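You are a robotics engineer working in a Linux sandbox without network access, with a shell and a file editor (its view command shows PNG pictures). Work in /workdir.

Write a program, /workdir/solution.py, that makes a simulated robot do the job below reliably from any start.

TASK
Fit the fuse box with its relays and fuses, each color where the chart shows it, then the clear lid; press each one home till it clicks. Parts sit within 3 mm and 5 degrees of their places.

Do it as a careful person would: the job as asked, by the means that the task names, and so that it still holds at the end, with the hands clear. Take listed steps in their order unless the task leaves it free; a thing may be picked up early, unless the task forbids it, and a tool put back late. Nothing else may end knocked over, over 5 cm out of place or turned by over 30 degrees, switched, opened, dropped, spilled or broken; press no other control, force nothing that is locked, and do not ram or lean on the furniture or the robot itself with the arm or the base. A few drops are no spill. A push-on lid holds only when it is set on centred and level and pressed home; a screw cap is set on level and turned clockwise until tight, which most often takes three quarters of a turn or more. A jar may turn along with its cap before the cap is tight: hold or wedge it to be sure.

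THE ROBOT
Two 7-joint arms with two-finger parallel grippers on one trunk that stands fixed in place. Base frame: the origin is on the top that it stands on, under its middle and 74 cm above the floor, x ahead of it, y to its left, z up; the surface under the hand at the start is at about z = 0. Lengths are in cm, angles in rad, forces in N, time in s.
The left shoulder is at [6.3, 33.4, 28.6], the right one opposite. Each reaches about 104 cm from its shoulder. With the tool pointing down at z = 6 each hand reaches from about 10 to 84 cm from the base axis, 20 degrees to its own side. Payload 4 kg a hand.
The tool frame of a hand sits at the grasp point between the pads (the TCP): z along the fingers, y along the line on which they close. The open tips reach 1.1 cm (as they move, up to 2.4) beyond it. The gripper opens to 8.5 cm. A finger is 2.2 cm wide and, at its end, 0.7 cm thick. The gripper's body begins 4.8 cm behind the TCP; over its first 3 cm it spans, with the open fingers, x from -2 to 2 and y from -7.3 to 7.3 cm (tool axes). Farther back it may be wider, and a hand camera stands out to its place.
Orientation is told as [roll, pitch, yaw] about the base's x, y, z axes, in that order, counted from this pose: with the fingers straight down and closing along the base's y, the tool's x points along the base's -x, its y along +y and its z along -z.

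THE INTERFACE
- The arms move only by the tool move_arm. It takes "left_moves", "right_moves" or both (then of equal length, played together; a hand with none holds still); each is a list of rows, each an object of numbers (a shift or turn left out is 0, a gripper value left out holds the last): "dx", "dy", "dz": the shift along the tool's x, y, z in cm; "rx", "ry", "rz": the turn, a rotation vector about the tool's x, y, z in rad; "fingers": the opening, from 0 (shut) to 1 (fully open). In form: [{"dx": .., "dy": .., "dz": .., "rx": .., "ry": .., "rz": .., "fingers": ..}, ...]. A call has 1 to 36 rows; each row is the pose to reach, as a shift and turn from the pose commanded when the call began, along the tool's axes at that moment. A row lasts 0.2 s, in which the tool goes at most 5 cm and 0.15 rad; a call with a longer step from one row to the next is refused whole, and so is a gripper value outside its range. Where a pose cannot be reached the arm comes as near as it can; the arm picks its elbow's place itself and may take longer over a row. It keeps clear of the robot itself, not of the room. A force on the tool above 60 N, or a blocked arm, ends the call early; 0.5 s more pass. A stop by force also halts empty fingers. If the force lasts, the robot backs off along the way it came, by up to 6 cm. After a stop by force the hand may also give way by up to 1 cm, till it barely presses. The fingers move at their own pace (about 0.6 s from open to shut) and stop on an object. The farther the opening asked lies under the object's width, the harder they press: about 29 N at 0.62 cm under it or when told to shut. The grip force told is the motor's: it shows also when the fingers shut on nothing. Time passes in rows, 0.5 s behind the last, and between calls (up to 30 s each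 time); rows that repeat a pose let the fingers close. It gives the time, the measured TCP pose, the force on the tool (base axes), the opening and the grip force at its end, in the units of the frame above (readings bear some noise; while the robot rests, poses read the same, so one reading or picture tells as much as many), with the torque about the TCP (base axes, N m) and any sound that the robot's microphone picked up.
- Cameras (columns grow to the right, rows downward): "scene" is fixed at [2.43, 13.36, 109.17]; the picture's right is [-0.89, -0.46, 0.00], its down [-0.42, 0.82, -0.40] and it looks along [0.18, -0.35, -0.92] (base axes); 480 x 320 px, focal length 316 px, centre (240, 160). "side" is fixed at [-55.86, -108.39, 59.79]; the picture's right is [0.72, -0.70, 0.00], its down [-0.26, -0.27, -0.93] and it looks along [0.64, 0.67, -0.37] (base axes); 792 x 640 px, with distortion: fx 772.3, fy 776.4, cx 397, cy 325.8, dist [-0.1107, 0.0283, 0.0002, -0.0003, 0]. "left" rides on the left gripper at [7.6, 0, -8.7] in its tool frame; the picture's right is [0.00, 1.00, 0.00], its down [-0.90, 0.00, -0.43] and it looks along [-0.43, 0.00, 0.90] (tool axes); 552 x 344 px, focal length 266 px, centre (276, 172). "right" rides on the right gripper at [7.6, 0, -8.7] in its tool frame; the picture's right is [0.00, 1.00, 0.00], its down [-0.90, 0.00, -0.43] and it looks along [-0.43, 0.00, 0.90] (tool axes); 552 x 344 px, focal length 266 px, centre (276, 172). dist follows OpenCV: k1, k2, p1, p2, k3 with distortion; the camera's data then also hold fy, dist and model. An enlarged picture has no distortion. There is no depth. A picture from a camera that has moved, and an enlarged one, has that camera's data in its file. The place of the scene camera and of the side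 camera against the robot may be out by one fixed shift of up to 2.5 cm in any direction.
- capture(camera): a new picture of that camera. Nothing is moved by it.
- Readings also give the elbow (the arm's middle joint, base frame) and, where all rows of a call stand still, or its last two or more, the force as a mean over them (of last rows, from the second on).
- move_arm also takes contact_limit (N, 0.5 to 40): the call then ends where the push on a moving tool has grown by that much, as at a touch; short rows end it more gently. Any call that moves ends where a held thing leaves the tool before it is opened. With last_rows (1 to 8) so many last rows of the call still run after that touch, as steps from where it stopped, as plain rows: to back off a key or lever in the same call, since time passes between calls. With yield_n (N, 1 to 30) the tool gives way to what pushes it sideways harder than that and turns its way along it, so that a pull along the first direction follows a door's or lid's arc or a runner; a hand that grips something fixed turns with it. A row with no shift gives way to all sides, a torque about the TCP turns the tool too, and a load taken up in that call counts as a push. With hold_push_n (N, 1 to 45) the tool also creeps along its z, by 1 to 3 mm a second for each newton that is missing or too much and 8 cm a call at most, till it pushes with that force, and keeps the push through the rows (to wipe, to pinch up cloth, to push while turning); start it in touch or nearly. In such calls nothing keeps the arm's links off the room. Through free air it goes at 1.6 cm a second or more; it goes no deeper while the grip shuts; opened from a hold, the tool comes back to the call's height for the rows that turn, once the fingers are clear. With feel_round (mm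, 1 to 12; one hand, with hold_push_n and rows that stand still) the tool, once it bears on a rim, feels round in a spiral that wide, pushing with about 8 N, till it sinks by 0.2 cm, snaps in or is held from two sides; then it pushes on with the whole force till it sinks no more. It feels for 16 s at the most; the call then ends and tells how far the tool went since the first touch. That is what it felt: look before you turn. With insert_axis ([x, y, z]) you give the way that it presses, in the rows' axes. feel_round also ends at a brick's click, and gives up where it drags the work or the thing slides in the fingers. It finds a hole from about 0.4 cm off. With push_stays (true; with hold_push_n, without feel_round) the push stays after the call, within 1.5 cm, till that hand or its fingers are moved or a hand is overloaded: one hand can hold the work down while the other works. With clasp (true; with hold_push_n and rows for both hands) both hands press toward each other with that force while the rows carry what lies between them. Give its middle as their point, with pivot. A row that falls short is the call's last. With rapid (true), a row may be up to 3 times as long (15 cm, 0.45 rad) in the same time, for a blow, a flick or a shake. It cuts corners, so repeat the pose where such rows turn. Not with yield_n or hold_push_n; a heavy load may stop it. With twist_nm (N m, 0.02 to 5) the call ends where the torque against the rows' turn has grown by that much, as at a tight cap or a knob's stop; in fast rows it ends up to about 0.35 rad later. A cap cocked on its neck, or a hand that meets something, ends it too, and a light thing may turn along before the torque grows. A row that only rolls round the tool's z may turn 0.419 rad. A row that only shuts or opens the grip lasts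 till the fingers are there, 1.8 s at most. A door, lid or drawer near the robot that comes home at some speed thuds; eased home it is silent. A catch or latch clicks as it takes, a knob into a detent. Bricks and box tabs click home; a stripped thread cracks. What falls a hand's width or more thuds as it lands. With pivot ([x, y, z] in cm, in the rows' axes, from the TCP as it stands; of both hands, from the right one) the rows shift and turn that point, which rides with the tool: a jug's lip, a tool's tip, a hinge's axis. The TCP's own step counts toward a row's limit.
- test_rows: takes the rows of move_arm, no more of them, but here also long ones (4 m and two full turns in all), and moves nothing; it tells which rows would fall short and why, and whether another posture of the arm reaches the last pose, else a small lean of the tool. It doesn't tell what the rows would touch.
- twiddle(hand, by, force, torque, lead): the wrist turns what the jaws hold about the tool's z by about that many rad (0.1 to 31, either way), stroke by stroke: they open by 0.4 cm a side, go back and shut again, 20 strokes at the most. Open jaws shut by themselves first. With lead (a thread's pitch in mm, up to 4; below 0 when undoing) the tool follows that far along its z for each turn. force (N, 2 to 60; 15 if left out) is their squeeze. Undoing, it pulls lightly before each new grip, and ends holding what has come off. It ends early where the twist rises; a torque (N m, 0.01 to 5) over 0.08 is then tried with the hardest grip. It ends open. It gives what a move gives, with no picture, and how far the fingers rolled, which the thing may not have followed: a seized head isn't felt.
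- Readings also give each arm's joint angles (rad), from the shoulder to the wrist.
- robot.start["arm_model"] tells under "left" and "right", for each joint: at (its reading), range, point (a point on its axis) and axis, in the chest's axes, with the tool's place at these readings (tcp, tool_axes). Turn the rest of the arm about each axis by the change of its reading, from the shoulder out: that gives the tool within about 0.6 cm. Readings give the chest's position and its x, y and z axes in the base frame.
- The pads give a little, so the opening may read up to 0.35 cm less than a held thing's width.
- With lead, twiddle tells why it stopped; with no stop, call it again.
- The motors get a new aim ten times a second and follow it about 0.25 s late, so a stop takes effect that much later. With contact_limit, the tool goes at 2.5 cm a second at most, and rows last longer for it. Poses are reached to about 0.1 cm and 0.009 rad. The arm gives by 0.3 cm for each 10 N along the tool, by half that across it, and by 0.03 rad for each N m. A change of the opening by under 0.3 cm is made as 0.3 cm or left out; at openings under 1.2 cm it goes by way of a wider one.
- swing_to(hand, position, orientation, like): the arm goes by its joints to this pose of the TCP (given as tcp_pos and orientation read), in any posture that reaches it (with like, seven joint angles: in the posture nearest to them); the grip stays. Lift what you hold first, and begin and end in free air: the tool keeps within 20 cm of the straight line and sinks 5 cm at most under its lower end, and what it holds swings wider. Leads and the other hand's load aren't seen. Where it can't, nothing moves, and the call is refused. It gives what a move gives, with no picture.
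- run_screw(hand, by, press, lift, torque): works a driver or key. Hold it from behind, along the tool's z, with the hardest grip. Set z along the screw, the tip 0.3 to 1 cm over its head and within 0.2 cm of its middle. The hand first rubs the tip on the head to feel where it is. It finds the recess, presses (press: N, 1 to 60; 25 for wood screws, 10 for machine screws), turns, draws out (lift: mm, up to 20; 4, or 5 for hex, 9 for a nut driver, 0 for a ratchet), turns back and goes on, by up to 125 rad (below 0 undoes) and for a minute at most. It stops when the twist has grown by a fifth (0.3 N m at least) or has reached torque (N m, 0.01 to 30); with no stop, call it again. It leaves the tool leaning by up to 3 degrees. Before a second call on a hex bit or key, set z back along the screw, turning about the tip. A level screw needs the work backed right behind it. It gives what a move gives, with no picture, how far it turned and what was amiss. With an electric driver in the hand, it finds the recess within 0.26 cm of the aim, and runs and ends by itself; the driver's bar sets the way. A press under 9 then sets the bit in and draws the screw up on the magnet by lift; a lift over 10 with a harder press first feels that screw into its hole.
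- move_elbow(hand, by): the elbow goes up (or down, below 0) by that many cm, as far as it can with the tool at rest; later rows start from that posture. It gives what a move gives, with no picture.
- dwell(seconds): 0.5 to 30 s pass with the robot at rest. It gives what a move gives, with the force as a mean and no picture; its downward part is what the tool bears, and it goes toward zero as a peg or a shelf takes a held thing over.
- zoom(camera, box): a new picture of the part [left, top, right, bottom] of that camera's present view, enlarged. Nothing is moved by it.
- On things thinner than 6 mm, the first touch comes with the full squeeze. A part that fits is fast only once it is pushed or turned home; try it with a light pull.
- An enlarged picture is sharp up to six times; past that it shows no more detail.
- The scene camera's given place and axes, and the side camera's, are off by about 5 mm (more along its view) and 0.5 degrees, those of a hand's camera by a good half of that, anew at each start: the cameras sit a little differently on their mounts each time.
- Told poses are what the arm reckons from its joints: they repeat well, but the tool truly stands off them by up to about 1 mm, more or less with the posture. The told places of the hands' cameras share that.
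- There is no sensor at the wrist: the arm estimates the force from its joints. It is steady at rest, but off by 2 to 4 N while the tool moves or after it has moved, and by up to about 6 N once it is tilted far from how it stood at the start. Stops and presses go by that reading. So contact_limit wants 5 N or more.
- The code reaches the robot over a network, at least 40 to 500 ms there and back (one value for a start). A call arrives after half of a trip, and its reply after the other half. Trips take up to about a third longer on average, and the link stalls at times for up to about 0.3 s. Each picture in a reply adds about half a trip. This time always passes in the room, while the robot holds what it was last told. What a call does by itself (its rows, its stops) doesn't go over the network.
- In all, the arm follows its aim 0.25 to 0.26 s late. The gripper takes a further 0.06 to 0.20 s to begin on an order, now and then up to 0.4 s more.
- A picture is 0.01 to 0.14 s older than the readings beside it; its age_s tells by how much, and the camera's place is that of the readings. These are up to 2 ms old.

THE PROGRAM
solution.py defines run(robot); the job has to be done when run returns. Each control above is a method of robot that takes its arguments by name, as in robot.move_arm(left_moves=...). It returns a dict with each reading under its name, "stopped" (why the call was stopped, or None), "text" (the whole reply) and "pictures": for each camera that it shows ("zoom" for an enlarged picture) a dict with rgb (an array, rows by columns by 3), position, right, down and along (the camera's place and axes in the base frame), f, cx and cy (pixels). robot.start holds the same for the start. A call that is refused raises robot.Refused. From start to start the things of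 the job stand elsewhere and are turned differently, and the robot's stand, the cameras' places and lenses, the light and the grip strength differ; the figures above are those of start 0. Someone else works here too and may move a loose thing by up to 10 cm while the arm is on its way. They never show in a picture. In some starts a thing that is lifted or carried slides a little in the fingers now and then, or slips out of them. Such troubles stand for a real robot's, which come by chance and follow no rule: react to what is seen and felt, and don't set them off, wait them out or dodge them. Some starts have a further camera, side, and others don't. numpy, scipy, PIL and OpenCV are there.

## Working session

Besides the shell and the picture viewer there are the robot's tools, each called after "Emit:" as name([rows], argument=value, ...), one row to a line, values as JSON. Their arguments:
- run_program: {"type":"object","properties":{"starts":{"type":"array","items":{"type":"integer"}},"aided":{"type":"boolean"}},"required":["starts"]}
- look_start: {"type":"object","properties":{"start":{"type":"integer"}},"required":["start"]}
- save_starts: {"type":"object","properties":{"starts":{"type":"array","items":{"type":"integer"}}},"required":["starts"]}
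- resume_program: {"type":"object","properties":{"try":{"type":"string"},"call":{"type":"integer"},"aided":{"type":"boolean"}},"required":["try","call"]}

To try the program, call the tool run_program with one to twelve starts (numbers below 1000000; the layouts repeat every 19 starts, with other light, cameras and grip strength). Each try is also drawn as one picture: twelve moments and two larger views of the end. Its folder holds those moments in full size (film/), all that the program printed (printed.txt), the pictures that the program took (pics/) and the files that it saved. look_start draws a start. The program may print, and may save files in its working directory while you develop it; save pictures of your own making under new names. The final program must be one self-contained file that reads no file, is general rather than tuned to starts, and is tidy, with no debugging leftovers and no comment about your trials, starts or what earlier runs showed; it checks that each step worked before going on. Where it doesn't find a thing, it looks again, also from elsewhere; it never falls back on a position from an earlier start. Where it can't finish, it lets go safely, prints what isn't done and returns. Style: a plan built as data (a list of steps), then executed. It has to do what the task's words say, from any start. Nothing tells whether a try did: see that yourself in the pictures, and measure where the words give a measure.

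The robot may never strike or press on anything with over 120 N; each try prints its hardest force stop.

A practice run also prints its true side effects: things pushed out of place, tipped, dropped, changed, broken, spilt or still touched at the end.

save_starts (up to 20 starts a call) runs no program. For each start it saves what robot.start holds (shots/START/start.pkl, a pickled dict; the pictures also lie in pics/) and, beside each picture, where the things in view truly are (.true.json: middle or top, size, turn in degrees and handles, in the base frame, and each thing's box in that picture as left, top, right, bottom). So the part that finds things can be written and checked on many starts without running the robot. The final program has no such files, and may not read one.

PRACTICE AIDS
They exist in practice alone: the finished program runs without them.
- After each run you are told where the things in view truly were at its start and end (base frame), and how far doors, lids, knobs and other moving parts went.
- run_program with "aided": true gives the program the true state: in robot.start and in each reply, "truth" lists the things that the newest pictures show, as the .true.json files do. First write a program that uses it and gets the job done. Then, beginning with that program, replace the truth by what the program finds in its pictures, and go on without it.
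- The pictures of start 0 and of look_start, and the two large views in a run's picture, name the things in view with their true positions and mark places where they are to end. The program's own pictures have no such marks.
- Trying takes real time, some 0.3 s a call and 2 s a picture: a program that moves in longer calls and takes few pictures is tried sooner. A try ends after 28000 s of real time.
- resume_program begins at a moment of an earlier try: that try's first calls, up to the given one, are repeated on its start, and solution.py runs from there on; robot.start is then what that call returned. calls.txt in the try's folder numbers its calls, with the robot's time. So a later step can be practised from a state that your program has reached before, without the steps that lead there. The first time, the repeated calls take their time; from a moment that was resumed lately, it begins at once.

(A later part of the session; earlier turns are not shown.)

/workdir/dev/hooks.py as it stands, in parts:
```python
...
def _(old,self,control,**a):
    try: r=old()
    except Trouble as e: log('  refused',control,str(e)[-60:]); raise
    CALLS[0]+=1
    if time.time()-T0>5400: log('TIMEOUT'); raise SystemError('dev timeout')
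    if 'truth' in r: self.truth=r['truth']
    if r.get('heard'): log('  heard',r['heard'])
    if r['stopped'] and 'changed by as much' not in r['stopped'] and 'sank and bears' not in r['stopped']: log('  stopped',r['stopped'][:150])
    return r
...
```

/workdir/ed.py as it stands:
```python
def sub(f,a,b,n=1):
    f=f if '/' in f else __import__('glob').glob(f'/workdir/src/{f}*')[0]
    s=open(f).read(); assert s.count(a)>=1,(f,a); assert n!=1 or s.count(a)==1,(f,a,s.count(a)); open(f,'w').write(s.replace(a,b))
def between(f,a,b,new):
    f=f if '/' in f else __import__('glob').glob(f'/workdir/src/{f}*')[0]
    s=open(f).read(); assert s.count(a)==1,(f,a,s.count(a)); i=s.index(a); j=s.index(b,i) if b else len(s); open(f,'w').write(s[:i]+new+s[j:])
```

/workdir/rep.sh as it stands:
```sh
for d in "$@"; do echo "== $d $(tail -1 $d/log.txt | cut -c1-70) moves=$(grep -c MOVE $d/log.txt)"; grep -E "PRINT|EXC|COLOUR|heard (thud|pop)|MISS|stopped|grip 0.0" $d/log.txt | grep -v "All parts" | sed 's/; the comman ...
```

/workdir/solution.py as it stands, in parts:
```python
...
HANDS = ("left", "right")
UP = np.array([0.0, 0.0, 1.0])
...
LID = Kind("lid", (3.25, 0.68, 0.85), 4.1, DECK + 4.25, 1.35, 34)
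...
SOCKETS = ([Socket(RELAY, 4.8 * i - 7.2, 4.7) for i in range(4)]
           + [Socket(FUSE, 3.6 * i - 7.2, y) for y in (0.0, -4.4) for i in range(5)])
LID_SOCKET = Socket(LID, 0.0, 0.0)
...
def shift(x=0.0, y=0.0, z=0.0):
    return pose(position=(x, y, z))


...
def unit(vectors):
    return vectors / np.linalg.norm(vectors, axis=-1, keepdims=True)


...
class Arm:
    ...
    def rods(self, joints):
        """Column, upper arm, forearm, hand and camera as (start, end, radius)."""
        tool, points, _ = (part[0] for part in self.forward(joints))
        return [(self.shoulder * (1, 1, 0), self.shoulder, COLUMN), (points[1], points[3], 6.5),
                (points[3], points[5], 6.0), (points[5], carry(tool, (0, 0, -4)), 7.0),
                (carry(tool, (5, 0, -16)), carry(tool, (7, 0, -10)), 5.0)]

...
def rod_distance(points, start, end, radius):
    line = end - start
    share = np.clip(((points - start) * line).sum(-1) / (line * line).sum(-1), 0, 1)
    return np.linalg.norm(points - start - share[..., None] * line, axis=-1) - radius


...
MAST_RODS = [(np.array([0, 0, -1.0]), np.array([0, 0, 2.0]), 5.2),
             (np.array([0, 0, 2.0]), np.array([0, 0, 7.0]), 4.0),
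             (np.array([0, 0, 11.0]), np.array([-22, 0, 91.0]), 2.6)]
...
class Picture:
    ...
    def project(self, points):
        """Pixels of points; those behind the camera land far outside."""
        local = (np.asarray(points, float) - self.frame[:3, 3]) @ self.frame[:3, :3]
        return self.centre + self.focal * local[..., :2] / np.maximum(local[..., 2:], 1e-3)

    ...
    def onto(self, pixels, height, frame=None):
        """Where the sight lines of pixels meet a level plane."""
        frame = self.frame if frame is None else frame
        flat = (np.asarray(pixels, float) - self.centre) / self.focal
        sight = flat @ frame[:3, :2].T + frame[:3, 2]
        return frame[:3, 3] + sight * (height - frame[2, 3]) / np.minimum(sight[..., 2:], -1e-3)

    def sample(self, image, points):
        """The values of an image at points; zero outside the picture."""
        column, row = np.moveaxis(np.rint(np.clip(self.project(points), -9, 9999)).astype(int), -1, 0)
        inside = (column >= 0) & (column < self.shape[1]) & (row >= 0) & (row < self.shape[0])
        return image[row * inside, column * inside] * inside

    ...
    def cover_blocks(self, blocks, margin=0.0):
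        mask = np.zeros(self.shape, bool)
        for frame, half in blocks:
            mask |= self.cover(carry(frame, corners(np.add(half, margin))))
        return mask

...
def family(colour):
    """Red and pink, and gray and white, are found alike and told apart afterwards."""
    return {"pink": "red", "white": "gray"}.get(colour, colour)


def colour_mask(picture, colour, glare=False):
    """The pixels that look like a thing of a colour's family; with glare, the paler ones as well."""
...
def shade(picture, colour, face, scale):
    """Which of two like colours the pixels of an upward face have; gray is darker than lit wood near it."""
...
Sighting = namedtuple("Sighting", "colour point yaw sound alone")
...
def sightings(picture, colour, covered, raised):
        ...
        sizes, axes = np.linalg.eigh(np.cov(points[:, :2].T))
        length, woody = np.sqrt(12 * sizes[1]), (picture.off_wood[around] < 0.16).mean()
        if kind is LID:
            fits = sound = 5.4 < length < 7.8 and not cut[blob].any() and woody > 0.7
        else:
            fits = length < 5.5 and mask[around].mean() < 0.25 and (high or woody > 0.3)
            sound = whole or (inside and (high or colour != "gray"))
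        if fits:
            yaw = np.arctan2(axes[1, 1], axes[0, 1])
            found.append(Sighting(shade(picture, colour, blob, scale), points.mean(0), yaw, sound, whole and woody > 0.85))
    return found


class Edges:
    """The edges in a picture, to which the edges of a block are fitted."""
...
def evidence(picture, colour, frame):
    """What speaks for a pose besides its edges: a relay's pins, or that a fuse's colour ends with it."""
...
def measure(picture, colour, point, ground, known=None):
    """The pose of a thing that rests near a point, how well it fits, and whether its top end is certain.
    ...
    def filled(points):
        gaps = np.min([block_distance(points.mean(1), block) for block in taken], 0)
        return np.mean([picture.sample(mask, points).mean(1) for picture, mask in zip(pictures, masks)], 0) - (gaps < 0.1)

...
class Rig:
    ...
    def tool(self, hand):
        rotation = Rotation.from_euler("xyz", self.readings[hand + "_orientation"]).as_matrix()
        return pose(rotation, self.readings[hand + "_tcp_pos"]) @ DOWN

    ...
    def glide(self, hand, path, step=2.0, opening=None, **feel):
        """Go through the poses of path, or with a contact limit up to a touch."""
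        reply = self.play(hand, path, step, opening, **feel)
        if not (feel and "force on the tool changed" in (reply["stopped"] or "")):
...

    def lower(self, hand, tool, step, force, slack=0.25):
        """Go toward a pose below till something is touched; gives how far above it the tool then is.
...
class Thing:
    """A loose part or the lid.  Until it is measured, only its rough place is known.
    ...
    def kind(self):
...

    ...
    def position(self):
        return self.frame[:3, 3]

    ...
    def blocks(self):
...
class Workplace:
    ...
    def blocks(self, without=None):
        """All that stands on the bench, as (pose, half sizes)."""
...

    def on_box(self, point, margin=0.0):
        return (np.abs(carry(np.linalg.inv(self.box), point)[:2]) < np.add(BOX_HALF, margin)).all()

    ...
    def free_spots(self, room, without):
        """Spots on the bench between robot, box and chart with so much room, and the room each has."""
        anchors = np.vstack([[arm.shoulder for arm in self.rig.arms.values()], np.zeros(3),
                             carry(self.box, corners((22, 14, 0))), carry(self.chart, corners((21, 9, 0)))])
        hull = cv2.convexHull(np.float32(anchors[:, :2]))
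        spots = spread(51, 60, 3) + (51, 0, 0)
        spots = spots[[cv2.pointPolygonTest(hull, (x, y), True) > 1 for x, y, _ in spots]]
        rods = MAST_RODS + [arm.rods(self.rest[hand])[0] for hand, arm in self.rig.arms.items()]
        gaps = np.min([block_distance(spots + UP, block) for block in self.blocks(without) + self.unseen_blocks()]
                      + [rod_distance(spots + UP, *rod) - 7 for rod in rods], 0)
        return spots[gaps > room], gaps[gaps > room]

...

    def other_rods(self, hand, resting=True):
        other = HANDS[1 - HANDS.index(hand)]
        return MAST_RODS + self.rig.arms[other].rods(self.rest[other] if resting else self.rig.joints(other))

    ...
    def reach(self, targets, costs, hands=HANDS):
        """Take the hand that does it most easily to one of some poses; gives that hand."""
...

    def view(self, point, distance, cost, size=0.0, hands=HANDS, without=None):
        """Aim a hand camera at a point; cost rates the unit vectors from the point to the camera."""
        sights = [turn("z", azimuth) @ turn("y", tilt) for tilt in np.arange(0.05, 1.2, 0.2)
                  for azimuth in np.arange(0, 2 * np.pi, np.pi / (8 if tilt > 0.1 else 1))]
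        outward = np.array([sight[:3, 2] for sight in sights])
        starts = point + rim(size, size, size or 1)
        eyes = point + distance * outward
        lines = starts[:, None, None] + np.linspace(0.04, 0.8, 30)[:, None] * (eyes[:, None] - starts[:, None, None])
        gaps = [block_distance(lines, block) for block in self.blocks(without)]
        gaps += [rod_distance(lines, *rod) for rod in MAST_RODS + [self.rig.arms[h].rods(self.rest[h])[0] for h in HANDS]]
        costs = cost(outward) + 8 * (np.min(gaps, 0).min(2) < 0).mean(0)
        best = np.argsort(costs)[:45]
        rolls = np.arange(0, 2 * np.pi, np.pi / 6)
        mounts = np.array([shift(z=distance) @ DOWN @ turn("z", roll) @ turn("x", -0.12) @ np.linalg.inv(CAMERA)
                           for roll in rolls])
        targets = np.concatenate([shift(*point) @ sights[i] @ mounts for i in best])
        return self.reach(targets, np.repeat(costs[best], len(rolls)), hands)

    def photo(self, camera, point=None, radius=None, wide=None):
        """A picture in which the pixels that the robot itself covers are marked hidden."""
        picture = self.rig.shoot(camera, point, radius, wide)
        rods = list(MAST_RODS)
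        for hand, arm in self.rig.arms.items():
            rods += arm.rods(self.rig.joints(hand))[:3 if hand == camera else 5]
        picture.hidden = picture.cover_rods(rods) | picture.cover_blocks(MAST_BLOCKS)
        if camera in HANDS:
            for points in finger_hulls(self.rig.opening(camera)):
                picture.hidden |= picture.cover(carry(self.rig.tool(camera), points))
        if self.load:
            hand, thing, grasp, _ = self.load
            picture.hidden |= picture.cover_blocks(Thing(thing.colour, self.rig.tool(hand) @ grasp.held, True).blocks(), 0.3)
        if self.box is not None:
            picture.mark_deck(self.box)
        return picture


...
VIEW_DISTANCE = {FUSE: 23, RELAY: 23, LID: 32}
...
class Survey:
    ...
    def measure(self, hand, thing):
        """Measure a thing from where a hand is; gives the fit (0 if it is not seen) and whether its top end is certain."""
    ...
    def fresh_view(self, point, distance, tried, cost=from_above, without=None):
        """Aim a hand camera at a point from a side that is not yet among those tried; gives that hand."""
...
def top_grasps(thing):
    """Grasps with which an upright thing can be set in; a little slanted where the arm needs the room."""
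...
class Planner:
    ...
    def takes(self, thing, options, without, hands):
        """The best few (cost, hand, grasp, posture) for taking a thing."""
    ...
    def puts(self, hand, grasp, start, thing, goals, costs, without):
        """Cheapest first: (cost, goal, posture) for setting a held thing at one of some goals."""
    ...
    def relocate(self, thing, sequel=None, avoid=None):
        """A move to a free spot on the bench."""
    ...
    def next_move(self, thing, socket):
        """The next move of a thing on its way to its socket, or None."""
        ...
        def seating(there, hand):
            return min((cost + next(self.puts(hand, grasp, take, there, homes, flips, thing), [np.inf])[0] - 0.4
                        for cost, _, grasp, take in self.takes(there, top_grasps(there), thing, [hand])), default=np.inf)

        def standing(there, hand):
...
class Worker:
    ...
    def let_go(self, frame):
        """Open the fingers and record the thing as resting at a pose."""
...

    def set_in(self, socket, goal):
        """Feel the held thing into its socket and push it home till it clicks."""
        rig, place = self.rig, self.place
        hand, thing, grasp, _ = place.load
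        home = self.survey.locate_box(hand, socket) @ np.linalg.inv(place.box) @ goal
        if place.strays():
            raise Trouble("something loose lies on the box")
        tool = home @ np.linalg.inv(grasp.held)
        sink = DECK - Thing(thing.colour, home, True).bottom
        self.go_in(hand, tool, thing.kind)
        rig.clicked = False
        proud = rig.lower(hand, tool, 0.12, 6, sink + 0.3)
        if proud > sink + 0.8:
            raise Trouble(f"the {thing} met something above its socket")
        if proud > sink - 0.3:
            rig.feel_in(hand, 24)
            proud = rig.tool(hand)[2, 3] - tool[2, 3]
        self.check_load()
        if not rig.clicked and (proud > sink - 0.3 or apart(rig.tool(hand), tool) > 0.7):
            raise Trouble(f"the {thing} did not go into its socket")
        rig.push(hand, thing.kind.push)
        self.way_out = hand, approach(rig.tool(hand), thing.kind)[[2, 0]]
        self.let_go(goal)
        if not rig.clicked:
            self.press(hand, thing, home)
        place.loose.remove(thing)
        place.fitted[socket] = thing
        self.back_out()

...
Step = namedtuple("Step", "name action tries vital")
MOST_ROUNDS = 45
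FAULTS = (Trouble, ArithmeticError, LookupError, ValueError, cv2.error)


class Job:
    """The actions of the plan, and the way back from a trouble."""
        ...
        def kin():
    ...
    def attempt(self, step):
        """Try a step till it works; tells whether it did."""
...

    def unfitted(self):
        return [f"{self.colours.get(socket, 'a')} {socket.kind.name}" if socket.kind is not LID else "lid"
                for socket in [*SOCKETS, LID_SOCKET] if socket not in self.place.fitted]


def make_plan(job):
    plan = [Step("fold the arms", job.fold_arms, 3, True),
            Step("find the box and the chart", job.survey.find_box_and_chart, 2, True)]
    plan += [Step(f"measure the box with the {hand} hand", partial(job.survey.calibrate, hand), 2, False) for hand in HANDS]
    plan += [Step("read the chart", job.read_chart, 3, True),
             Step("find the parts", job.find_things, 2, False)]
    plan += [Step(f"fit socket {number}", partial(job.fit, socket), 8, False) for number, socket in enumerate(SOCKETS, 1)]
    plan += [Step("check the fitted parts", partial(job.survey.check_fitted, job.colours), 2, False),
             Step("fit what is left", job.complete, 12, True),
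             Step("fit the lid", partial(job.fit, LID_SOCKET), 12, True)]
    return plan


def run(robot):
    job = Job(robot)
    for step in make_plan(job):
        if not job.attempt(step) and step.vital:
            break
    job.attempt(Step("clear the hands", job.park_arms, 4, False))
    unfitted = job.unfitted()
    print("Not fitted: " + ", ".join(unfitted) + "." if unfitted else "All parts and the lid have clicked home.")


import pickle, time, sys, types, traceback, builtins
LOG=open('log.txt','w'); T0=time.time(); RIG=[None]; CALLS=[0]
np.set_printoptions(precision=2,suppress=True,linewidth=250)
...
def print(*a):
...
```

```bash
cd /workdir; bash rep.sh runs/024_* 2>&1 | grep -v "MISS\|grip 0.0\|heard thud\|stopped stopped" | sed 's/did not get there: stopped.*: the held/: held/' | cut -c1-130
```

```text
== runs/024_start57 [1266 2666s 2250r] PRINT All parts and the lid have clicked home. moves=48
[410 935s 857r] PRINT fit socket 7: the fingers did not close on the red fuse
[413 942s 863r] PRINT fit socket 7: the red fuse is not where it was
[634 1433s 1362r]   COLOUR pink -> None
[634 1433s 1362r]   COLOUR pink -> None
[634 1433s 1362r]   COLOUR pink -> None
[634 1433s 1362r] PRINT fit socket 11: the pink fuse is not to be made out
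[664 1509s 1424r] PRINT fit socket 11: the right hand : held thing left the tool
[795 1698s 1613r]   COLOUR pink -> None
[795 1698s 1613r]   COLOUR pink -> None
[795 1698s 1613r]   COLOUR pink -> None
[795 1698s 1613r] PRINT fit socket 11: the pink fuse is not to be made out
[890 1854s 1742r] PRINT fit socket 11: the pink fuse is not where it was
[1012 2068s 1867r] PRINT fit socket 11: the right hand : held thing left the tool
[1217 2543s 2174r]   COLOUR green -> None
[1219 2546s 2176r] PRINT fit the lid: the lid is not where it was
== runs/024_start58 [843 1924s 1778r] PRINT All parts and the lid have clicked home. moves=40
[137 301s 275r] PRINT fit socket 2: the left hand : held thing left the tool
[252 554s 497r]   COLOUR gray -> None
[263 570s 512r]   COLOUR gray -> None
[263 570s 512r]   COLOUR gray -> None
[263 570s 512r]   COLOUR gray -> None
[263 570s 512r] PRINT fit socket 4: the gray relay is not to be made out
[815 1849s 1726r]   COLOUR gray -> white
== runs/024_start59 [843 2116s 1895r] PRINT All parts and the lid have clicked home. moves=41
== runs/024_start60 [772 1823s 1664r] PRINT All parts and the lid have clicked home. moves=39
[85 164s 157r] PRINT fit socket 1: the fingers met something above the gray relay
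[724 1702s 1554r]   COLOUR gray -> None
== runs/024_start61 [835 1911s 1802r] PRINT All parts and the lid have clicked home. moves=42
[150 350s 338r] PRINT fit socket 2: the left hand : held thing left the tool
[197 439s 414r] PRINT fit socket 3: the white relay is not as it was
[201 444s 419r] PRINT fit socket 3: the white relay is not as it was
[640 1520s 1470r] PRINT fit socket 11: the right hand : held thing left the tool
[765 1756s 1690r]   COLOUR green -> None
== runs/024_start62 [740 1670s 1585r] PRINT All parts and the lid have clicked home. moves=37
[694 1568s 1492r]   COLOUR green -> None
== runs/024_start63 [922 2081s 1943r] PRINT All parts and the lid have clicked home. moves=46
[527 1236s 1232r] PRINT fit socket 10: the fingers did not close on the blue fuse
[530 1241s 1238r] PRINT fit socket 10: the blue fuse is not where it was
[683 1598s 1589r] PRINT fit socket 12: the left hand : held thing left the tool
[719 1661s 1649r] PRINT fit socket 12: the left hand : held thing left the tool
== runs/024_start64 [756 1843s 1754r] PRINT All parts and the lid have clicked home. moves=38
[731 1771s 1692r]   COLOUR gray -> white
== runs/024_start65 [756 1838s 1669r] PRINT All parts and the lid have clicked home. moves=38
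[588 1452s 1322r] PRINT fit socket 13: the left hand did not get there: it fell short
[589 1453s 1322r] PRINT fit socket 13: the left hand did not get there: it fell short
[628 1529s 1400r] PRINT fit socket 13: the red fuse is not as it was
== runs/024_start66 [756 1834s 1676r] PRINT All parts and the lid have clicked home. moves=38
[711 1714s 1576r]   COLOUR green -> None
== runs/024_start67 [772 1773s 1684r] PRINT All parts and the lid have clicked home. moves=40
[477 1097s 1026r] PRINT fit socket 10: the blue fuse is not where it was
== runs/024_start68 [807 1785s 1715r] PRINT All parts and the lid have clicked home. moves=43
[256 575s 521r] PRINT fit socket 4: the fingers did not close on the gray relay
[259 580s 525r] PRINT fit socket 4: the gray relay is not where it was
[663 1479s 1433r] PRINT fit socket 13: the red fuse is not where it was
```

```bash
cd /workdir; awk '/STEP fit socket 11/,/STEP fit socket 12/' runs/024_start57/log.txt | grep -v "lower\|COLOUR" | cut -c1-190 | head -70; awk '/STEP fit socket 13/,/STEP fit socket 14/' runs/024_start65/log.txt | cut -c1-250 | head -12; grep -B8 -A3 "met something above" runs/024_start60/log.txt | cut -c1-200
```

```text
[622 1418s 1338r] STEP fit socket 11
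[625 1423s 1344r]   measure pink fit=0.19 certain=True | true yellow fuse d=[-1.67 -4.05  0.65] zz=0.000 xx=0.000 tilt=0
[634 1433s 1362r]   FREE pink fit=0.31 [ 26.15 -19.87   1.45] [-0.  0. -1.] | true yellow fuse d=[-2.65 -4.67 -2.75] zz=-1.000 xx=1.000 tilt=0
[634 1433s 1362r] PRINT fit socket 11: the pink fuse is not to be made out
[637 1444s 1370r]   measure pink fit=0.77 certain=True | true pink fuse d=[0.07 0.1  0.  ] zz=1.000 xx=1.000 tilt=90
[637 1444s 1374r] MOVE pink fuse [ 19.27 -27.3    0.7 ] left -> [42.   0.   0.7] side cost 4.3 slant 0.25 w 1.7
[641 1456s 1382r]   measure pink fit=0.67 certain=False | true pink fuse d=[0.05 0.01 0.  ] zz=1.000 xx=1.000 tilt=90
[644 1463s 1386r]   grip 1.71
[652 1480s 1403r] MOVE pink fuse [42.   0.   0.7] right -> [ 42.   -15.     1.45] up cost 4.7 slant 0.78 w 1.7
[658 1491s 1412r]   measure pink fit=0.73 certain=False | true pink fuse d=[-0.01  0.09  0.  ] zz=1.000 xx=1.000 tilt=90
[661 1499s 1416r]   grip 1.67
[662 1500s 1418r]   refused swing_to swing_to was refused: it found no way there; nothing moved
[663 1505s 1422r]   stopped stopped (right hand): the held thing left the tool; the commanded pose is now the measured one
[663 1505s 1422r]   MISS right [ 0.92 -0.77  1.77 -0.11 -0.1  -0.4 ] [ 45.12 -12.87  11.53] [ 0.07  0.7   0.03  1.78 -0.75  1.06  1.16] [-0.7, -0.2, -1.7] []
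[664 1509s 1424r] PRINT fit socket 11: the right hand did not get there: stopped (right hand): the held thing left the tool; the commanded pose is now the measured one
[668 1514s 1428r]   note pink new [('pink', 41.4, -11.8, 0.8)] gone [] moved []
[674 1514s 1433r]   note pink new [('black', 39.2, 11.7, 5.5)] gone [] moved []
[686 1524s 1446r]   measure red fit=0.71 certain=True | true red fuse d=[0.   0.03 0.  ] zz=1.000 xx=1.000 tilt=90
[689 1529s 1451r]   measure red fit=0.60 certain=False | true red fuse d=[0.01 0.04 0.  ] zz=1.000 xx=1.000 tilt=90
[692 1534s 1457r]   measure red fit=0.67 certain=True | true red fuse d=[0.03 0.02 0.  ] zz=1.000 xx=1.000 tilt=90
[712 1548s 1474r]   note pink new [] gone [('black', 39.2, 11.6, 5.5)] moved []
[747 1608s 1526r]   note pink new [('black', 33.2, 31.1, 5.5)] gone [] moved []
[786 1686s 1596r]   measure pink fit=0.19 certain=True | true yellow fuse d=[-1.67 -4.12  0.65] zz=0.000 xx=0.000 tilt=0
[795 1698s 1613r]   FREE pink fit=0.27 [ 25.45 -19.88   0.7 ] [0. 1. 0.] | true yellow fuse d=[-3.35 -4.68 -3.5 ] zz=0.000 xx=-1.000 tilt=0
[795 1698s 1613r] PRINT fit socket 11: the pink fuse is not to be made out
[806 1708s 1623r]   note pink new [('black', 39.2, 11.5, 5.5)] gone [] moved []
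[843 1759s 1670r]   note pink new [] gone [('black', 33.2, 31.1, 5.5)] moved []
[849 1773s 1681r]   note pink new [('black', 33.2, 31.0, 5.5)] gone [] moved []
[890 1854s 1742r]   note None new [] gone [('pink', 25.8, -18.6, 4.8)] moved []
[890 1854s 1742r] PRINT fit socket 11: the pink fuse is not where it was
[893 1858s 1745r]   note pink new [('pink', 41.5, -11.8, 0.8)] gone [] moved []
[909 1865s 1754r]   note pink new [] gone [('black', 39.1, 11.5, 5.5)] moved []
[923 1892s 1769r]   note pink new [] gone [('black', 33.2, 31.0, 5.5)] moved []
[930 1901s 1774r]   note pink new [('black', 33.0, 13.8, 5.5)] gone [] moved []
[945 1931s 1789r]   note pink new [('black', 33.2, 31.2, 5.5)] gone [] moved []
[986 2008s 1833r]   measure pink fit=0.73 certain=True | true pink fuse d=[-0.07  0.12 -0.05] zz=0.001 xx=0.000 tilt=90
[986 2008s 1834r] MOVE pink fuse [ 41.13 -11.18   0.85] right -> [ 42.   -15.     0.85] side cost 2.1 slant 0.00 w 1.4
[990 2013s 1836r]   measure pink fit=0.77 certain=False | true pink fuse d=[-0.06  0.13 -0.05] zz=0.009 xx=0.000 tilt=90
[993 2020s 1839r]   grip 1.41
[1000 2035s 1849r] MOVE pink fuse [ 42.   -15.     0.85] right -> [ 42.   -15.     1.45] up cost 4.0 slant 0.78 w 1.4
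[1004 2041s 1853r]   measure pink fit=0.72 certain=False | true pink fuse d=[ 0.06  0.15 -0.05] zz=-0.008 xx=-0.000 tilt=90
[1007 2048s 1856r]   grip 1.41
[1009 2051s 1858r]   refused swing_to swing_to was refused: it found no way there; nothing moved
[1011 2060s 1863r]   heard thud
[1011 2060s 1863r]   stopped stopped (right hand): the held thing left the tool; the commanded pose is now the measured one
[1011 2060s 1863r]   MISS right [-1.9  -1.11 -0.6  -0.1   0.11 -0.47] [ 43.11 -21.24  11.35] [-0.15  0.61  0.04  2.   -0.84  0.96 -0.23] [-0.5, -0.4, -2.1] []
[1012 2068s 1867r] PRINT fit socket 11: the right hand did not get there: stopped (right hand): the held thing left the tool; the commanded pose is now the measured one
[1015 2072s 1870r]   note pink new [('pink', 47.1, -22.2, 0.8)] gone [] moved []
[1019 2072s 1872r]   note pink new [] gone [('black', 33.0, 13.8, 5.5)] moved []
[1025 2072s 1874r]   note pink new [('black', 39.2, 11.6, 5.5)] gone [] moved []
[1033 2082s 1880r]   measure pink fit=0.74 certain=True | true pink fuse d=[-0.03  0.05  0.  ] zz=-1.000 xx=-1.000 tilt=90
[1033 2082s 1880r] MOVE pink fuse [ 46.87 -21.85   0.7 ] left -> [ 42.  -15.    0.7] side cost 2.8 slant 0.25 w 1.7
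[1037 2092s 1886r]   measure pink fit=0.73 certain=False | true pink fuse d=[0.04 0.05 0.  ] zz=-1.000 xx=-1.000 tilt=90
[1040 2100s 1889r]   grip 1.71
[1047 2117s 1904r] MOVE pink fuse [ 42.  -15.    0.7] left -> [ 42.   -27.     1.45] up cost 4.7 slant 0.78 w 1.7
[1052 2135s 1914r]   measure pink fit=0.76 certain=False | true pink fuse d=[ 0.05 -0.09  0.  ] zz=-1.000 xx=-1.000 tilt=90
[1055 2142s 1917r]   grip 1.67
[1062 2170s 1937r] MOVE pink fuse [ 42.   -27.     1.45] left -> [24.4  -4.3   4.25] up cost 1.7 slant 0.00 w 1.7
[1066 2177s 1941r]   measure pink fit=0.85 certain=True | true pink fuse d=[ 0.05  0.04 -0.05] zz=1.000 xx=-1.000 tilt=0
[1069 2185s 1945r]   grip 1.67
[1073 2191s 1950r]   box [ 0.02 -0.03] 0.05  | true pink fuse d=[ 0.09 -0.04  0.01] zz=1.000 xx=-1.000 tilt=0
[1076 2202s 1957r]   heard snap
[1076 2202s 1957r]   push/feel 20 went [ 0.01 -0.    0.61] z 6.8 w 1.67 True [2.3, -1.0, -0.1] : the force on the tool changed
[1078 2205s 1958r] STEP fit socket 12
[579 1434s 1302r] STEP fit socket 13
[582 1438s 1309r]   measure red fit=0.75 certain=True | true red fuse d=[-0.05  0.04  0.  ] zz=1.000 xx=1.000 tilt=90
[582 1438s 1311r] MOVE red fuse [0.95 7.74 0.7 ] left -> [30.   6.   0.7] side cost 5.8 slant 1.00 w 1.7
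[586 1446s 1318r]   measure red fit=0.74 certain=True | true red fuse d=[-0.03  0.04  0.  ] zz=1.000 xx=1.000 tilt=90
[587 1451s 1321r]   lower 10 h=0.23 calls=1
[588 1452s 1322r]   MISS left [ 1.07 -0.01 -1.07 -0.   -0.    0.  ] [3.5  8.05 3.89] [ 0.29  1.13 -0.62  2.24 -0.33  0.58  2.56] [-2.0, -2.0, 1.1] ["left hand out of reach, approached as far as the arm can: row 2 (row 2: the arm would meet the robot'
[588 1452s 1322r] PRINT fit socket 13: the left hand did not get there: it fell short
[589 1453s 1322r]   MISS left [-0.19 -0.01  7.23 -0.   -0.    0.  ] [3.5  8.05 3.9 ] [ 0.29  1.13 -0.62  2.24 -0.33  0.58  2.56] [-2.1, -2.0, 1.1] ["left hand out of reach, approached as far as the arm can: row 1 (row 1: the arm would meet the robot'
[589 1453s 1322r] PRINT fit socket 13: the left hand did not get there: it fell short
[595 1466s 1334r]   measure red fit=0.50 certain=False | true red fuse d=[0.1 0.1 0. ] zz=1.000 xx=1.000 tilt=90
[606 1484s 1356r]   FREE red fit=0.89 [1.11 7.75 0.7 ] [0. 1. 0.] | true red fuse d=[0.11 0.05 0.  ] zz=1.000 xx=1.000 tilt=90
[609 1492s 1364r]   measure red fit=0.74 certain=True | true red fuse d=[0.15 0.12 0.  ] zz=1.000 xx=1.000 tilt=90
[54 123s 118r]   note None new [('blue', 12.1, 22.6, 0.8)] gone [] moved []
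[56 123s 119r]   note None new [('white', 72.8, 29.1, 1.4)] gone [] moved []
[65 123s 126r] STEP fit socket 1
[70 139s 134r]   measure gray fit=0.53 certain=True | true gray relay d=[0.05 0.05 0.  ] zz=1.000 xx=1.000 tilt=90
[79 150s 149r]   FREE gray fit=0.54 [54.32 -3.74  1.2 ] [0. 1. 0.] | true gray relay d=[0.01 0.06 0.  ] zz=1.000 xx=1.000 tilt=90
[79 150s 149r] MOVE gray relay [54.32 -3.74  1.2 ] right -> [33.  -3.   1.2] side cost 2.2 slant 0.00 w 3.5999999999999996
[83 157s 153r]   measure gray fit=0.48 certain=True | true gray relay d=[0.01 0.08 0.  ] zz=1.000 xx=1.000 tilt=90
[85 164s 157r]   lower 8 h=2.59 calls=1
[85 164s 157r] PRINT fit socket 1: the fingers met something above the gray relay
[89 168s 162r]   measure gray fit=0.60 certain=True | true gray relay d=[-0.01  0.08  0.  ] zz=1.000 xx=1.000 tilt=90
[89 168s 162r] MOVE gray relay [54.31 -3.72  1.2 ] right -> [33.  -3.   1.2] side cost 3.9 slant 0.25 w 3.5999999999999996
[93 174s 168r]   measure gray fit=0.59 certain=True | true gray relay d=[0.06 0.08 0.  ] zz=1.000 xx=1.000 tilt=90
```

```bash
cd /workdir; awk 'length>118 {print FILENAME":"FNR": "length": "$0}' src/*.py; cat dev/r5.py; python3 -c "import pyflakes" ; python3 -c "import pylint"; python3 -c "import pycodestyle"
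```

```text
src/c_tparts.py:9: 119: HUE_RANGES = {"red": (-25, 50), "blue": (110, 175), "green": (-175, -120), "yellow": (-100, -73), "orange": (-71, -30)}
src/c_tparts.py:115: 123:             found.append(Sighting(shade(picture, colour, blob, scale), points.mean(0), yaw, sound, whole and woody > 0.85))
src/c_tparts.py:285: 124:     masks = [cv2.GaussianBlur(colour_mask(view.picture, colour, True) + 0.5 * view.picture.hidden, (0, 0), 0.1 * view.scale)
src/c_tparts.py:290: 122:         return np.mean([picture.sample(mask, points).mean(1) for picture, mask in zip(pictures, masks)], 0) - (gaps < 0.1)
src/c_tparts.py:297: 128:     votes = filled(places[:, None] + unit(Edges.MIDDLES) * half.mean()) - 0.02 * np.linalg.norm((places - point)[:, :2], axis=1)
src/c_tparts.py:306: 119:     scores += [np.mean([evidence(picture, colour, frame) for picture in pictures]) - doubt for frame, doubt in choices]
src/e_place.py:79: 119:         """Fence the arms in along a frame's x, where walls may stand: to a span, or what they take up at the start."""
src/e_place.py:248: 122:         gaps += [rod_distance(lines, *rod) for rod in MAST_RODS + [self.rig.arms[h].rods(self.rest[h])[0] for h in HANDS]]
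src/e_place.py:269: 125:             picture.hidden |= picture.cover_blocks(Thing(thing.colour, self.rig.tool(hand) @ grasp.held, True).blocks(), 0.3)
src/f_survey.py:161: 124:             gaps = {other: np.linalg.norm(picture.onto(picture.project(other.position), thing.position[2]) - thing.position)
src/f_survey.py:213: 123:         """Measure a thing from where a hand is; gives the fit (0 if it is not seen) and whether its top end is certain."""
src/f_survey.py:222: 120:         frame, fit, certain = measure(picture, thing.colour, thing.position, ground, before if thing.measured else None)
src/f_survey.py:234: 132:         hand = self.place.view(point, distance, lambda outward: cost(outward) + sum(4 * (outward @ other > 0.9) for other in tried),
src/f_survey.py:263: 120:             return self.measure(self.fresh_view(thing.position, VIEW_DISTANCE[thing.kind], tried, end_on, thing), thing)
src/g_plan.py:145: 122:         """Poses at free spots, near the box and handy for the arms, with their costs; well away from a point to avoid."""
src/g_plan.py:190: 121:                         for cost, _, grasp, take in self.takes(there, top_grasps(there), thing, [hand])), default=np.inf)
src/i_job.py:50: 119:             return [thing for thing in kin() if not thing.dubious and (thing.colour == colour or len(thing.looks) < 2)]
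src/i_job.py:78: 120:                 move = self.planner.next_move(thing, socket) if thing.colour == colour else self.planner.relocate(thing)
src/i_job.py:143: 124:     plan += [Step(f"measure the box with the {hand} hand", partial(job.survey.calibrate, hand), 2, False) for hand in HANDS]
src/i_job.py:146: 122:     plan += [Step(f"fit socket {number}", partial(job.fit, socket), 8, False) for number, socket in enumerate(SOCKETS, 1)]
DROPPED=set(); DR=[None]
@hook(Worker,'set_in')
def _(old,self,socket,goal):
    place,rig=self.place,self.rig; hand,thing,grasp,_=place.load
    if DR[0] is None: DR[0]=np.random.default_rng(int(abs(place.box[0,3])*1e5))
    rng=DR[0]
    if socket in DROPPED or (socket.kind is FUSE and rng.random()<.35): DROPPED.add(socket); return old()
    DROPPED.add(socket); T=rig.tool(hand)
    for _ in range(20):
        t=shift(*rng.uniform(-3.5,3.5,2),-rng.choice([0,3,4.5]))@T
        j,ok=rig.arms[hand].follow(t,rig.joints(hand))
        if ok[0] and place.space(hand).clearance(j)[0]>.1: break
    else: return old()
    rig.glide(hand,[t]); rig.grip(hand,grasp.width+1); rig.call('dwell',seconds=.6); rig.glide(hand,[T]); rig.grip(hand,0); place.photo(hand); place.photo('scene')
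    c=[x for x in rig.truth if x['name'].split()[-1]==thing.kind.name and (thing.kind is LID or x['name']==str(thing))]
    log('DROP',thing,t[:3,3],'->',[(carry(np.linalg.inv(place.box),x['centre']).round(1).tolist(),x['tilt']) for x in c])
    raise Trouble('forced drop')Traceback (most recent call last):
  File "<string>", line 1, in <module>
    import pyflakes
ModuleNotFoundError: No module named 'pyflakes'
Traceback (most recent call last):
  File "<string>", line 1, in <module>
    import pylint
ModuleNotFoundError: No module named 'pylint'
Traceback (most recent call last):
  File "<string>", line 1, in <module>
    import pycodestyle
ModuleNotFoundError: No module named 'pycodestyle'
```

```bash
cd /workdir; python3 - <<'E'
from ed import *
sub('c_t','''HUE_RANGES = {"red": (-25, 50), "blue": (110, 175), "green": (-175, -120), "yellow": (-100, -73), "orange": (-71, -30)}''',
'''HUE_RANGES = {"red": (-25, 50), "blue": (110, 175), "green": (-175, -120),
              "yellow": (-100, -73), "orange": (-71, -30)}''')
sub('c_t','''            yaw = np.arctan2(axes[1, 1], axes[0, 1])
            found.append(Sighting(shade(picture, colour, blob, scale), points.mean(0), yaw, sound, whole and woody > 0.85))
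''','''            yaw, alone = np.arctan2(axes[1, 1], axes[0, 1]), whole and woody > 0.85
            found.append(Sighting(shade(picture, colour, blob, scale), points.mean(0), yaw, sound, alone))
''')
sub('c_t','''    masks = [cv2.GaussianBlur(colour_mask(view.picture, colour, True) + 0.5 * view.picture.hidden, (0, 0), 0.1 * view.scale)
             for view in views]
''','''    masks = [colour_mask(picture, colour, True) + 0.5 * picture.hidden for picture in pictures]
    masks = [cv2.GaussianBlur(mask, (0, 0), 0.1 * view.scale) for mask, view in zip(masks, views)]
''')
sub('c_t','''        return np.mean([picture.sample(mask, points).mean(1) for picture, mask in zip(pictures, masks)], 0) - (gaps < 0.1)
''','''        shares = [picture.sample(mask, points).mean(1) for picture, mask in zip(pictures, masks)]
        return np.mean(shares, 0) - (gaps < 0.1)
''')
sub('c_t','''    votes = filled(places[:, None] + unit(Edges.MIDDLES) * half.mean()) - 0.02 * np.linalg.norm((places - point)[:, :2], axis=1)
''','''    votes = filled(places[:, None] + unit(Edges.MIDDLES) * half.mean())
    votes -= 0.02 * np.linalg.norm((places - point)[:, :2], axis=1)
''')
sub('c_t','''    scores += [np.mean([evidence(picture, colour, frame) for picture in pictures]) - doubt for frame, doubt in choices]
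''','''    scores += [np.mean([evidence(picture, colour, frame) for picture in pictures]) - doubt
               for frame, doubt in choices]
''')
sub('e_','''"""Fence the arms in along a frame's x, where walls may stand: to a span, or what they take up at the start."""''',
'''"""Fence the arms in along a frame's x, where walls may stand: to a span, or the room they began in."""''')
sub('e_','''        gaps += [rod_distance(lines, *rod) for rod in MAST_RODS + [self.rig.arms[h].rods(self.rest[h])[0] for h in HANDS]]
''','''        gaps += [rod_distance(lines, *rod) for rod in self.fixed_rods()]
''')
sub('e_','''        rods = MAST_RODS + [arm.rods(self.rest[hand])[0] for hand, arm in self.rig.arms.items()]
''','')
sub('e_','''[rod_distance(spots + UP, *rod) - 7 for rod in rods], 0)''','''[rod_distance(spots + UP, *rod) - 7 for rod in self.fixed_rods()], 0)''')
sub('e_','''    def other_rods(self''','''    def fixed_rods(self):
        """The mast and the arms' columns."""
        return MAST_RODS + [arm.rods(self.rest[hand])[0] for hand, arm in self.rig.arms.items()]

    def other_rods(self''')
sub('e_','''            hand, thing, grasp, _ = self.load
            picture.hidden |= picture.cover_blocks(Thing(thing.colour, self.rig.tool(hand) @ grasp.held, True).blocks(), 0.3)
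''','''            picture.hidden |= picture.cover_blocks(self.carried().blocks(), 0.3)
''')
sub('e_','''    def on_box(self''','''    def carried(self):
        """The held thing, where it is now."""
        hand, thing, grasp, _ = self.load
        return Thing(thing.colour, self.rig.tool(hand) @ grasp.held, True)

    def on_box(self''')
sub('f_','''            gaps = {other: np.linalg.norm(picture.onto(picture.project(other.position), thing.position[2]) - thing.position)
                    for other in seen if family(other.colour) == family(thing.colour)}
''','''            level = {other: picture.onto(picture.project(other.position), thing.position[2])
                     for other in seen if family(other.colour) == family(thing.colour)}
            gaps = {other: np.linalg.norm(point - thing.position) for other, point in level.items()}
''')
sub('f_','''"""Measure a thing from where a hand is; gives the fit (0 if it is not seen) and whether its top end is certain."""''',
'''"""Measure a thing from where a hand is; gives the fit (0 if unseen) and whether its top end is certain."""''')
sub('f_','''        frame, fit, certain = measure(picture, thing.colour, thing.position, ground, before if thing.measured else None)
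''','''        guess = before if thing.measured else None
        frame, fit, certain = measure(picture, thing.colour, thing.position, ground, guess)
''')
sub('f_','''        hand = self.place.view(point, distance, lambda outward: cost(outward) + sum(4 * (outward @ other > 0.9) for other in tried),
                               1.2, without=without)
''','''        def with_repeats(outward):
            return cost(outward) + sum(4 * (outward @ other > 0.9) for other in tried)

        hand = self.place.view(point, distance, with_repeats, 1.2, without)
''')
sub('e_','def view(self, point, distance, cost, size=0.0, hands=HANDS, without=None):','def view(self, point, distance, cost, size=0.0, without=None):')
sub('e_','return self.reach(targets, np.repeat(costs[best], len(rolls)), hands)','return self.reach(targets, np.repeat(costs[best], len(rolls)))')
sub('f_','''            return self.measure(self.fresh_view(thing.position, VIEW_DISTANCE[thing.kind], tried, end_on, thing), thing)
''','''            hand = self.fresh_view(thing.position, VIEW_DISTANCE[thing.kind], tried, end_on, thing)
            return self.measure(hand, thing)
''')
sub('g_','''"""Poses at free spots, near the box and handy for the arms, with their costs; well away from a point to avoid."""''',
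'''"""Poses at free spots, near the box, handy for the arms and away from a point to avoid; and their costs."""''')
sub('g_','''            return min((cost + next(self.puts(hand, grasp, take, there, homes, flips, thing), [np.inf])[0] - 0.4
                        for cost, _, grasp, take in self.takes(there, top_grasps(there), thing, [hand])), default=np.inf)
''','''            takes = self.takes(there, top_grasps(there), thing, [hand])
            return min((cost + next(self.puts(hand, grasp, take, there, homes, flips, thing), [np.inf])[0] - 0.4
                        for cost, _, grasp, take in takes), default=np.inf)
''')
sub('i_','''            return [thing for thing in kin() if not thing.dubious and (thing.colour == colour or len(thing.looks) < 2)]
''','''            return [thing for thing in kin()
                    if not thing.dubious and (thing.colour == colour or len(thing.looks) < 2)]
''')
sub('i_','''                move = self.planner.next_move(thing, socket) if thing.colour == colour else self.planner.relocate(thing)
''','''                wanted = thing.colour == colour
                move = self.planner.next_move(thing, socket) if wanted else self.planner.relocate(thing)
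''')
sub('h_','''    def set_in(self''','''    def give_up(self):
        """As a last resort, lower the held thing where it is till it rests, let go and rise."""
        hand = self.place.load.hand
        start = self.rig.tool(hand)
        self.rig.lower(hand, shift(z=-0.4 - self.place.carried().bottom) @ start, 0.4, 5)
        self.let_go(self.place.carried().frame)
        self.rig.glide(hand, [shift(z=3) @ start])

    def set_in(self''')
sub('i_','''FAULTS = (Trouble, ArithmeticError, LookupError, ValueError, cv2.error)
''','''FAULTS = (Trouble, ArithmeticError, LookupError, TypeError, ValueError, cv2.error)
''')
between('i_','def make_plan(job):',None,'''def make_plan(job):
    """The steps in their order: the relays, the fuses, then the lid."""
    survey = job.survey
    return [Step("fold the arms", job.fold_arms, 3, True),
            Step("find the box and the chart", survey.find_box_and_chart, 2, True),
            *(Step(f"measure the box with the {hand} hand", partial(survey.calibrate, hand), 2, False)
              for hand in HANDS),
            Step("read the chart", job.read_chart, 3, True),
            Step("find the parts", job.find_things, 2, False),
            *(Step(f"fit socket {number}", partial(job.fit, socket), 8, False)
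              for number, socket in enumerate(SOCKETS, 1)),
            Step("check the fitted parts", partial(survey.check_fitted, job.colours), 2, False),
            Step("fit what is left", job.complete, 12, True),
            Step("fit the lid", partial(job.fit, LID_SOCKET), 12, True)]


def run(robot):
    job = Job(robot)
    for step in make_plan(job):
        if not job.attempt(step) and step.vital:
            break
    job.clear_hands()
    unfitted = job.unfitted()
    print("Not fitted: " + ", ".join(unfitted) + "." if unfitted else "All parts and the lid have clicked home.")
''')
sub('i_','''    def unfitted(self):
        return [f"{self.colours.get(socket, 'a')} {socket.kind.name}" if socket.kind is not LID else "lid"
''','''    def clear_hands(self):
        """End with empty hands and the arms at rest."""
        step = Step("clear the hands", self.park_arms, 4, False)
        if not self.attempt(step) and self.place.load:
            with suppress(Trouble):
                self.worker.give_up()
            self.attempt(step)

    def unfitted(self):
        return [f"{self.colours.get(socket, 'a')} {socket.kind.name}" if socket.kind is not LID else "lid"
''')
E
./mk; awk 'length>118 {print FILENAME":"FNR": "length}' solution.py; cat > lint.py <<'E'
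import ast,re,collections,builtins,symtable
src=open('solution.py').read(); t=ast.parse(src)
names=collections.Counter(re.findall(r'[A-Za-z_]\w*',src))
for n in ast.walk(t):
    if isinstance(n,(ast.FunctionDef,ast.ClassDef)) and names[n.name]<2: print('unused',n.name)
    if isinstance(n,ast.Name) and isinstance(n.ctx,ast.Store) and names[n.id]<2: print('unused',n.id)
    if isinstance(n,ast.Attribute) and isinstance(n.ctx,ast.Store) and names[n.attr]<2: print('unused',n.attr)
    if isinstance(n,ast.alias) and names[(n.asname or n.name)]<2: print('unused',n.name)
    if isinstance(n,ast.FunctionDef):
        st={x.id for x in ast.walk(n) if isinstance(x,ast.Name) and isinstance(x.ctx,ast.Store)}|{a.arg for a in n.args.args}
        ld={x.id for x in ast.walk(n) if isinstance(x,ast.Name) and isinstance(x.ctx,ast.Load)}
        if st-ld-{'_','self'}: print('local unused',n.name,st-ld-{'_','self'})
top=symtable.symtable(src,'s','exec'); G={s.get_name() for s in top.get_symbols() if s.is_assigned() or s.is_imported() or s.is_namespace()}
def walk(s):
    for y in s.get_symbols():
        if y.is_global() and y.is_referenced() and y.get_name() not in G and not hasattr(builtins,y.get_name()): print('undefined',s.get_name(),y.get_name())
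    for c in s.get_children(): walk(c)
walk(top)
E
python3 lint.py; grep -n "\.view(" solution.py | cut -c1-160
```

```text
unused run
unused __str__
1400:                yield self.place.photo(self.place.view(np.array([x, y, 0.0]), 52, from_above))
1563:                self.note(place.photo(place.view(spot, distance, from_above)), missing)
1611:        hand = self.place.view(point, distance, with_repeats, 1.2, without)
```

```bash
cd /workdir; sed -i "s/raise SystemError('dev timeout')/raise SystemError('dev timeout')/; s/time.time()-T0>5400/time.time()-T0>7000/" dev/hooks.py; sed -i 's/(socket.kind is FUSE and rng.random()<.35)/socket.kind is LID or rng.random()<.5/' dev/r5.py; ./mk dev/hooks.py dev/r5.py
```

```text
(no output)
```

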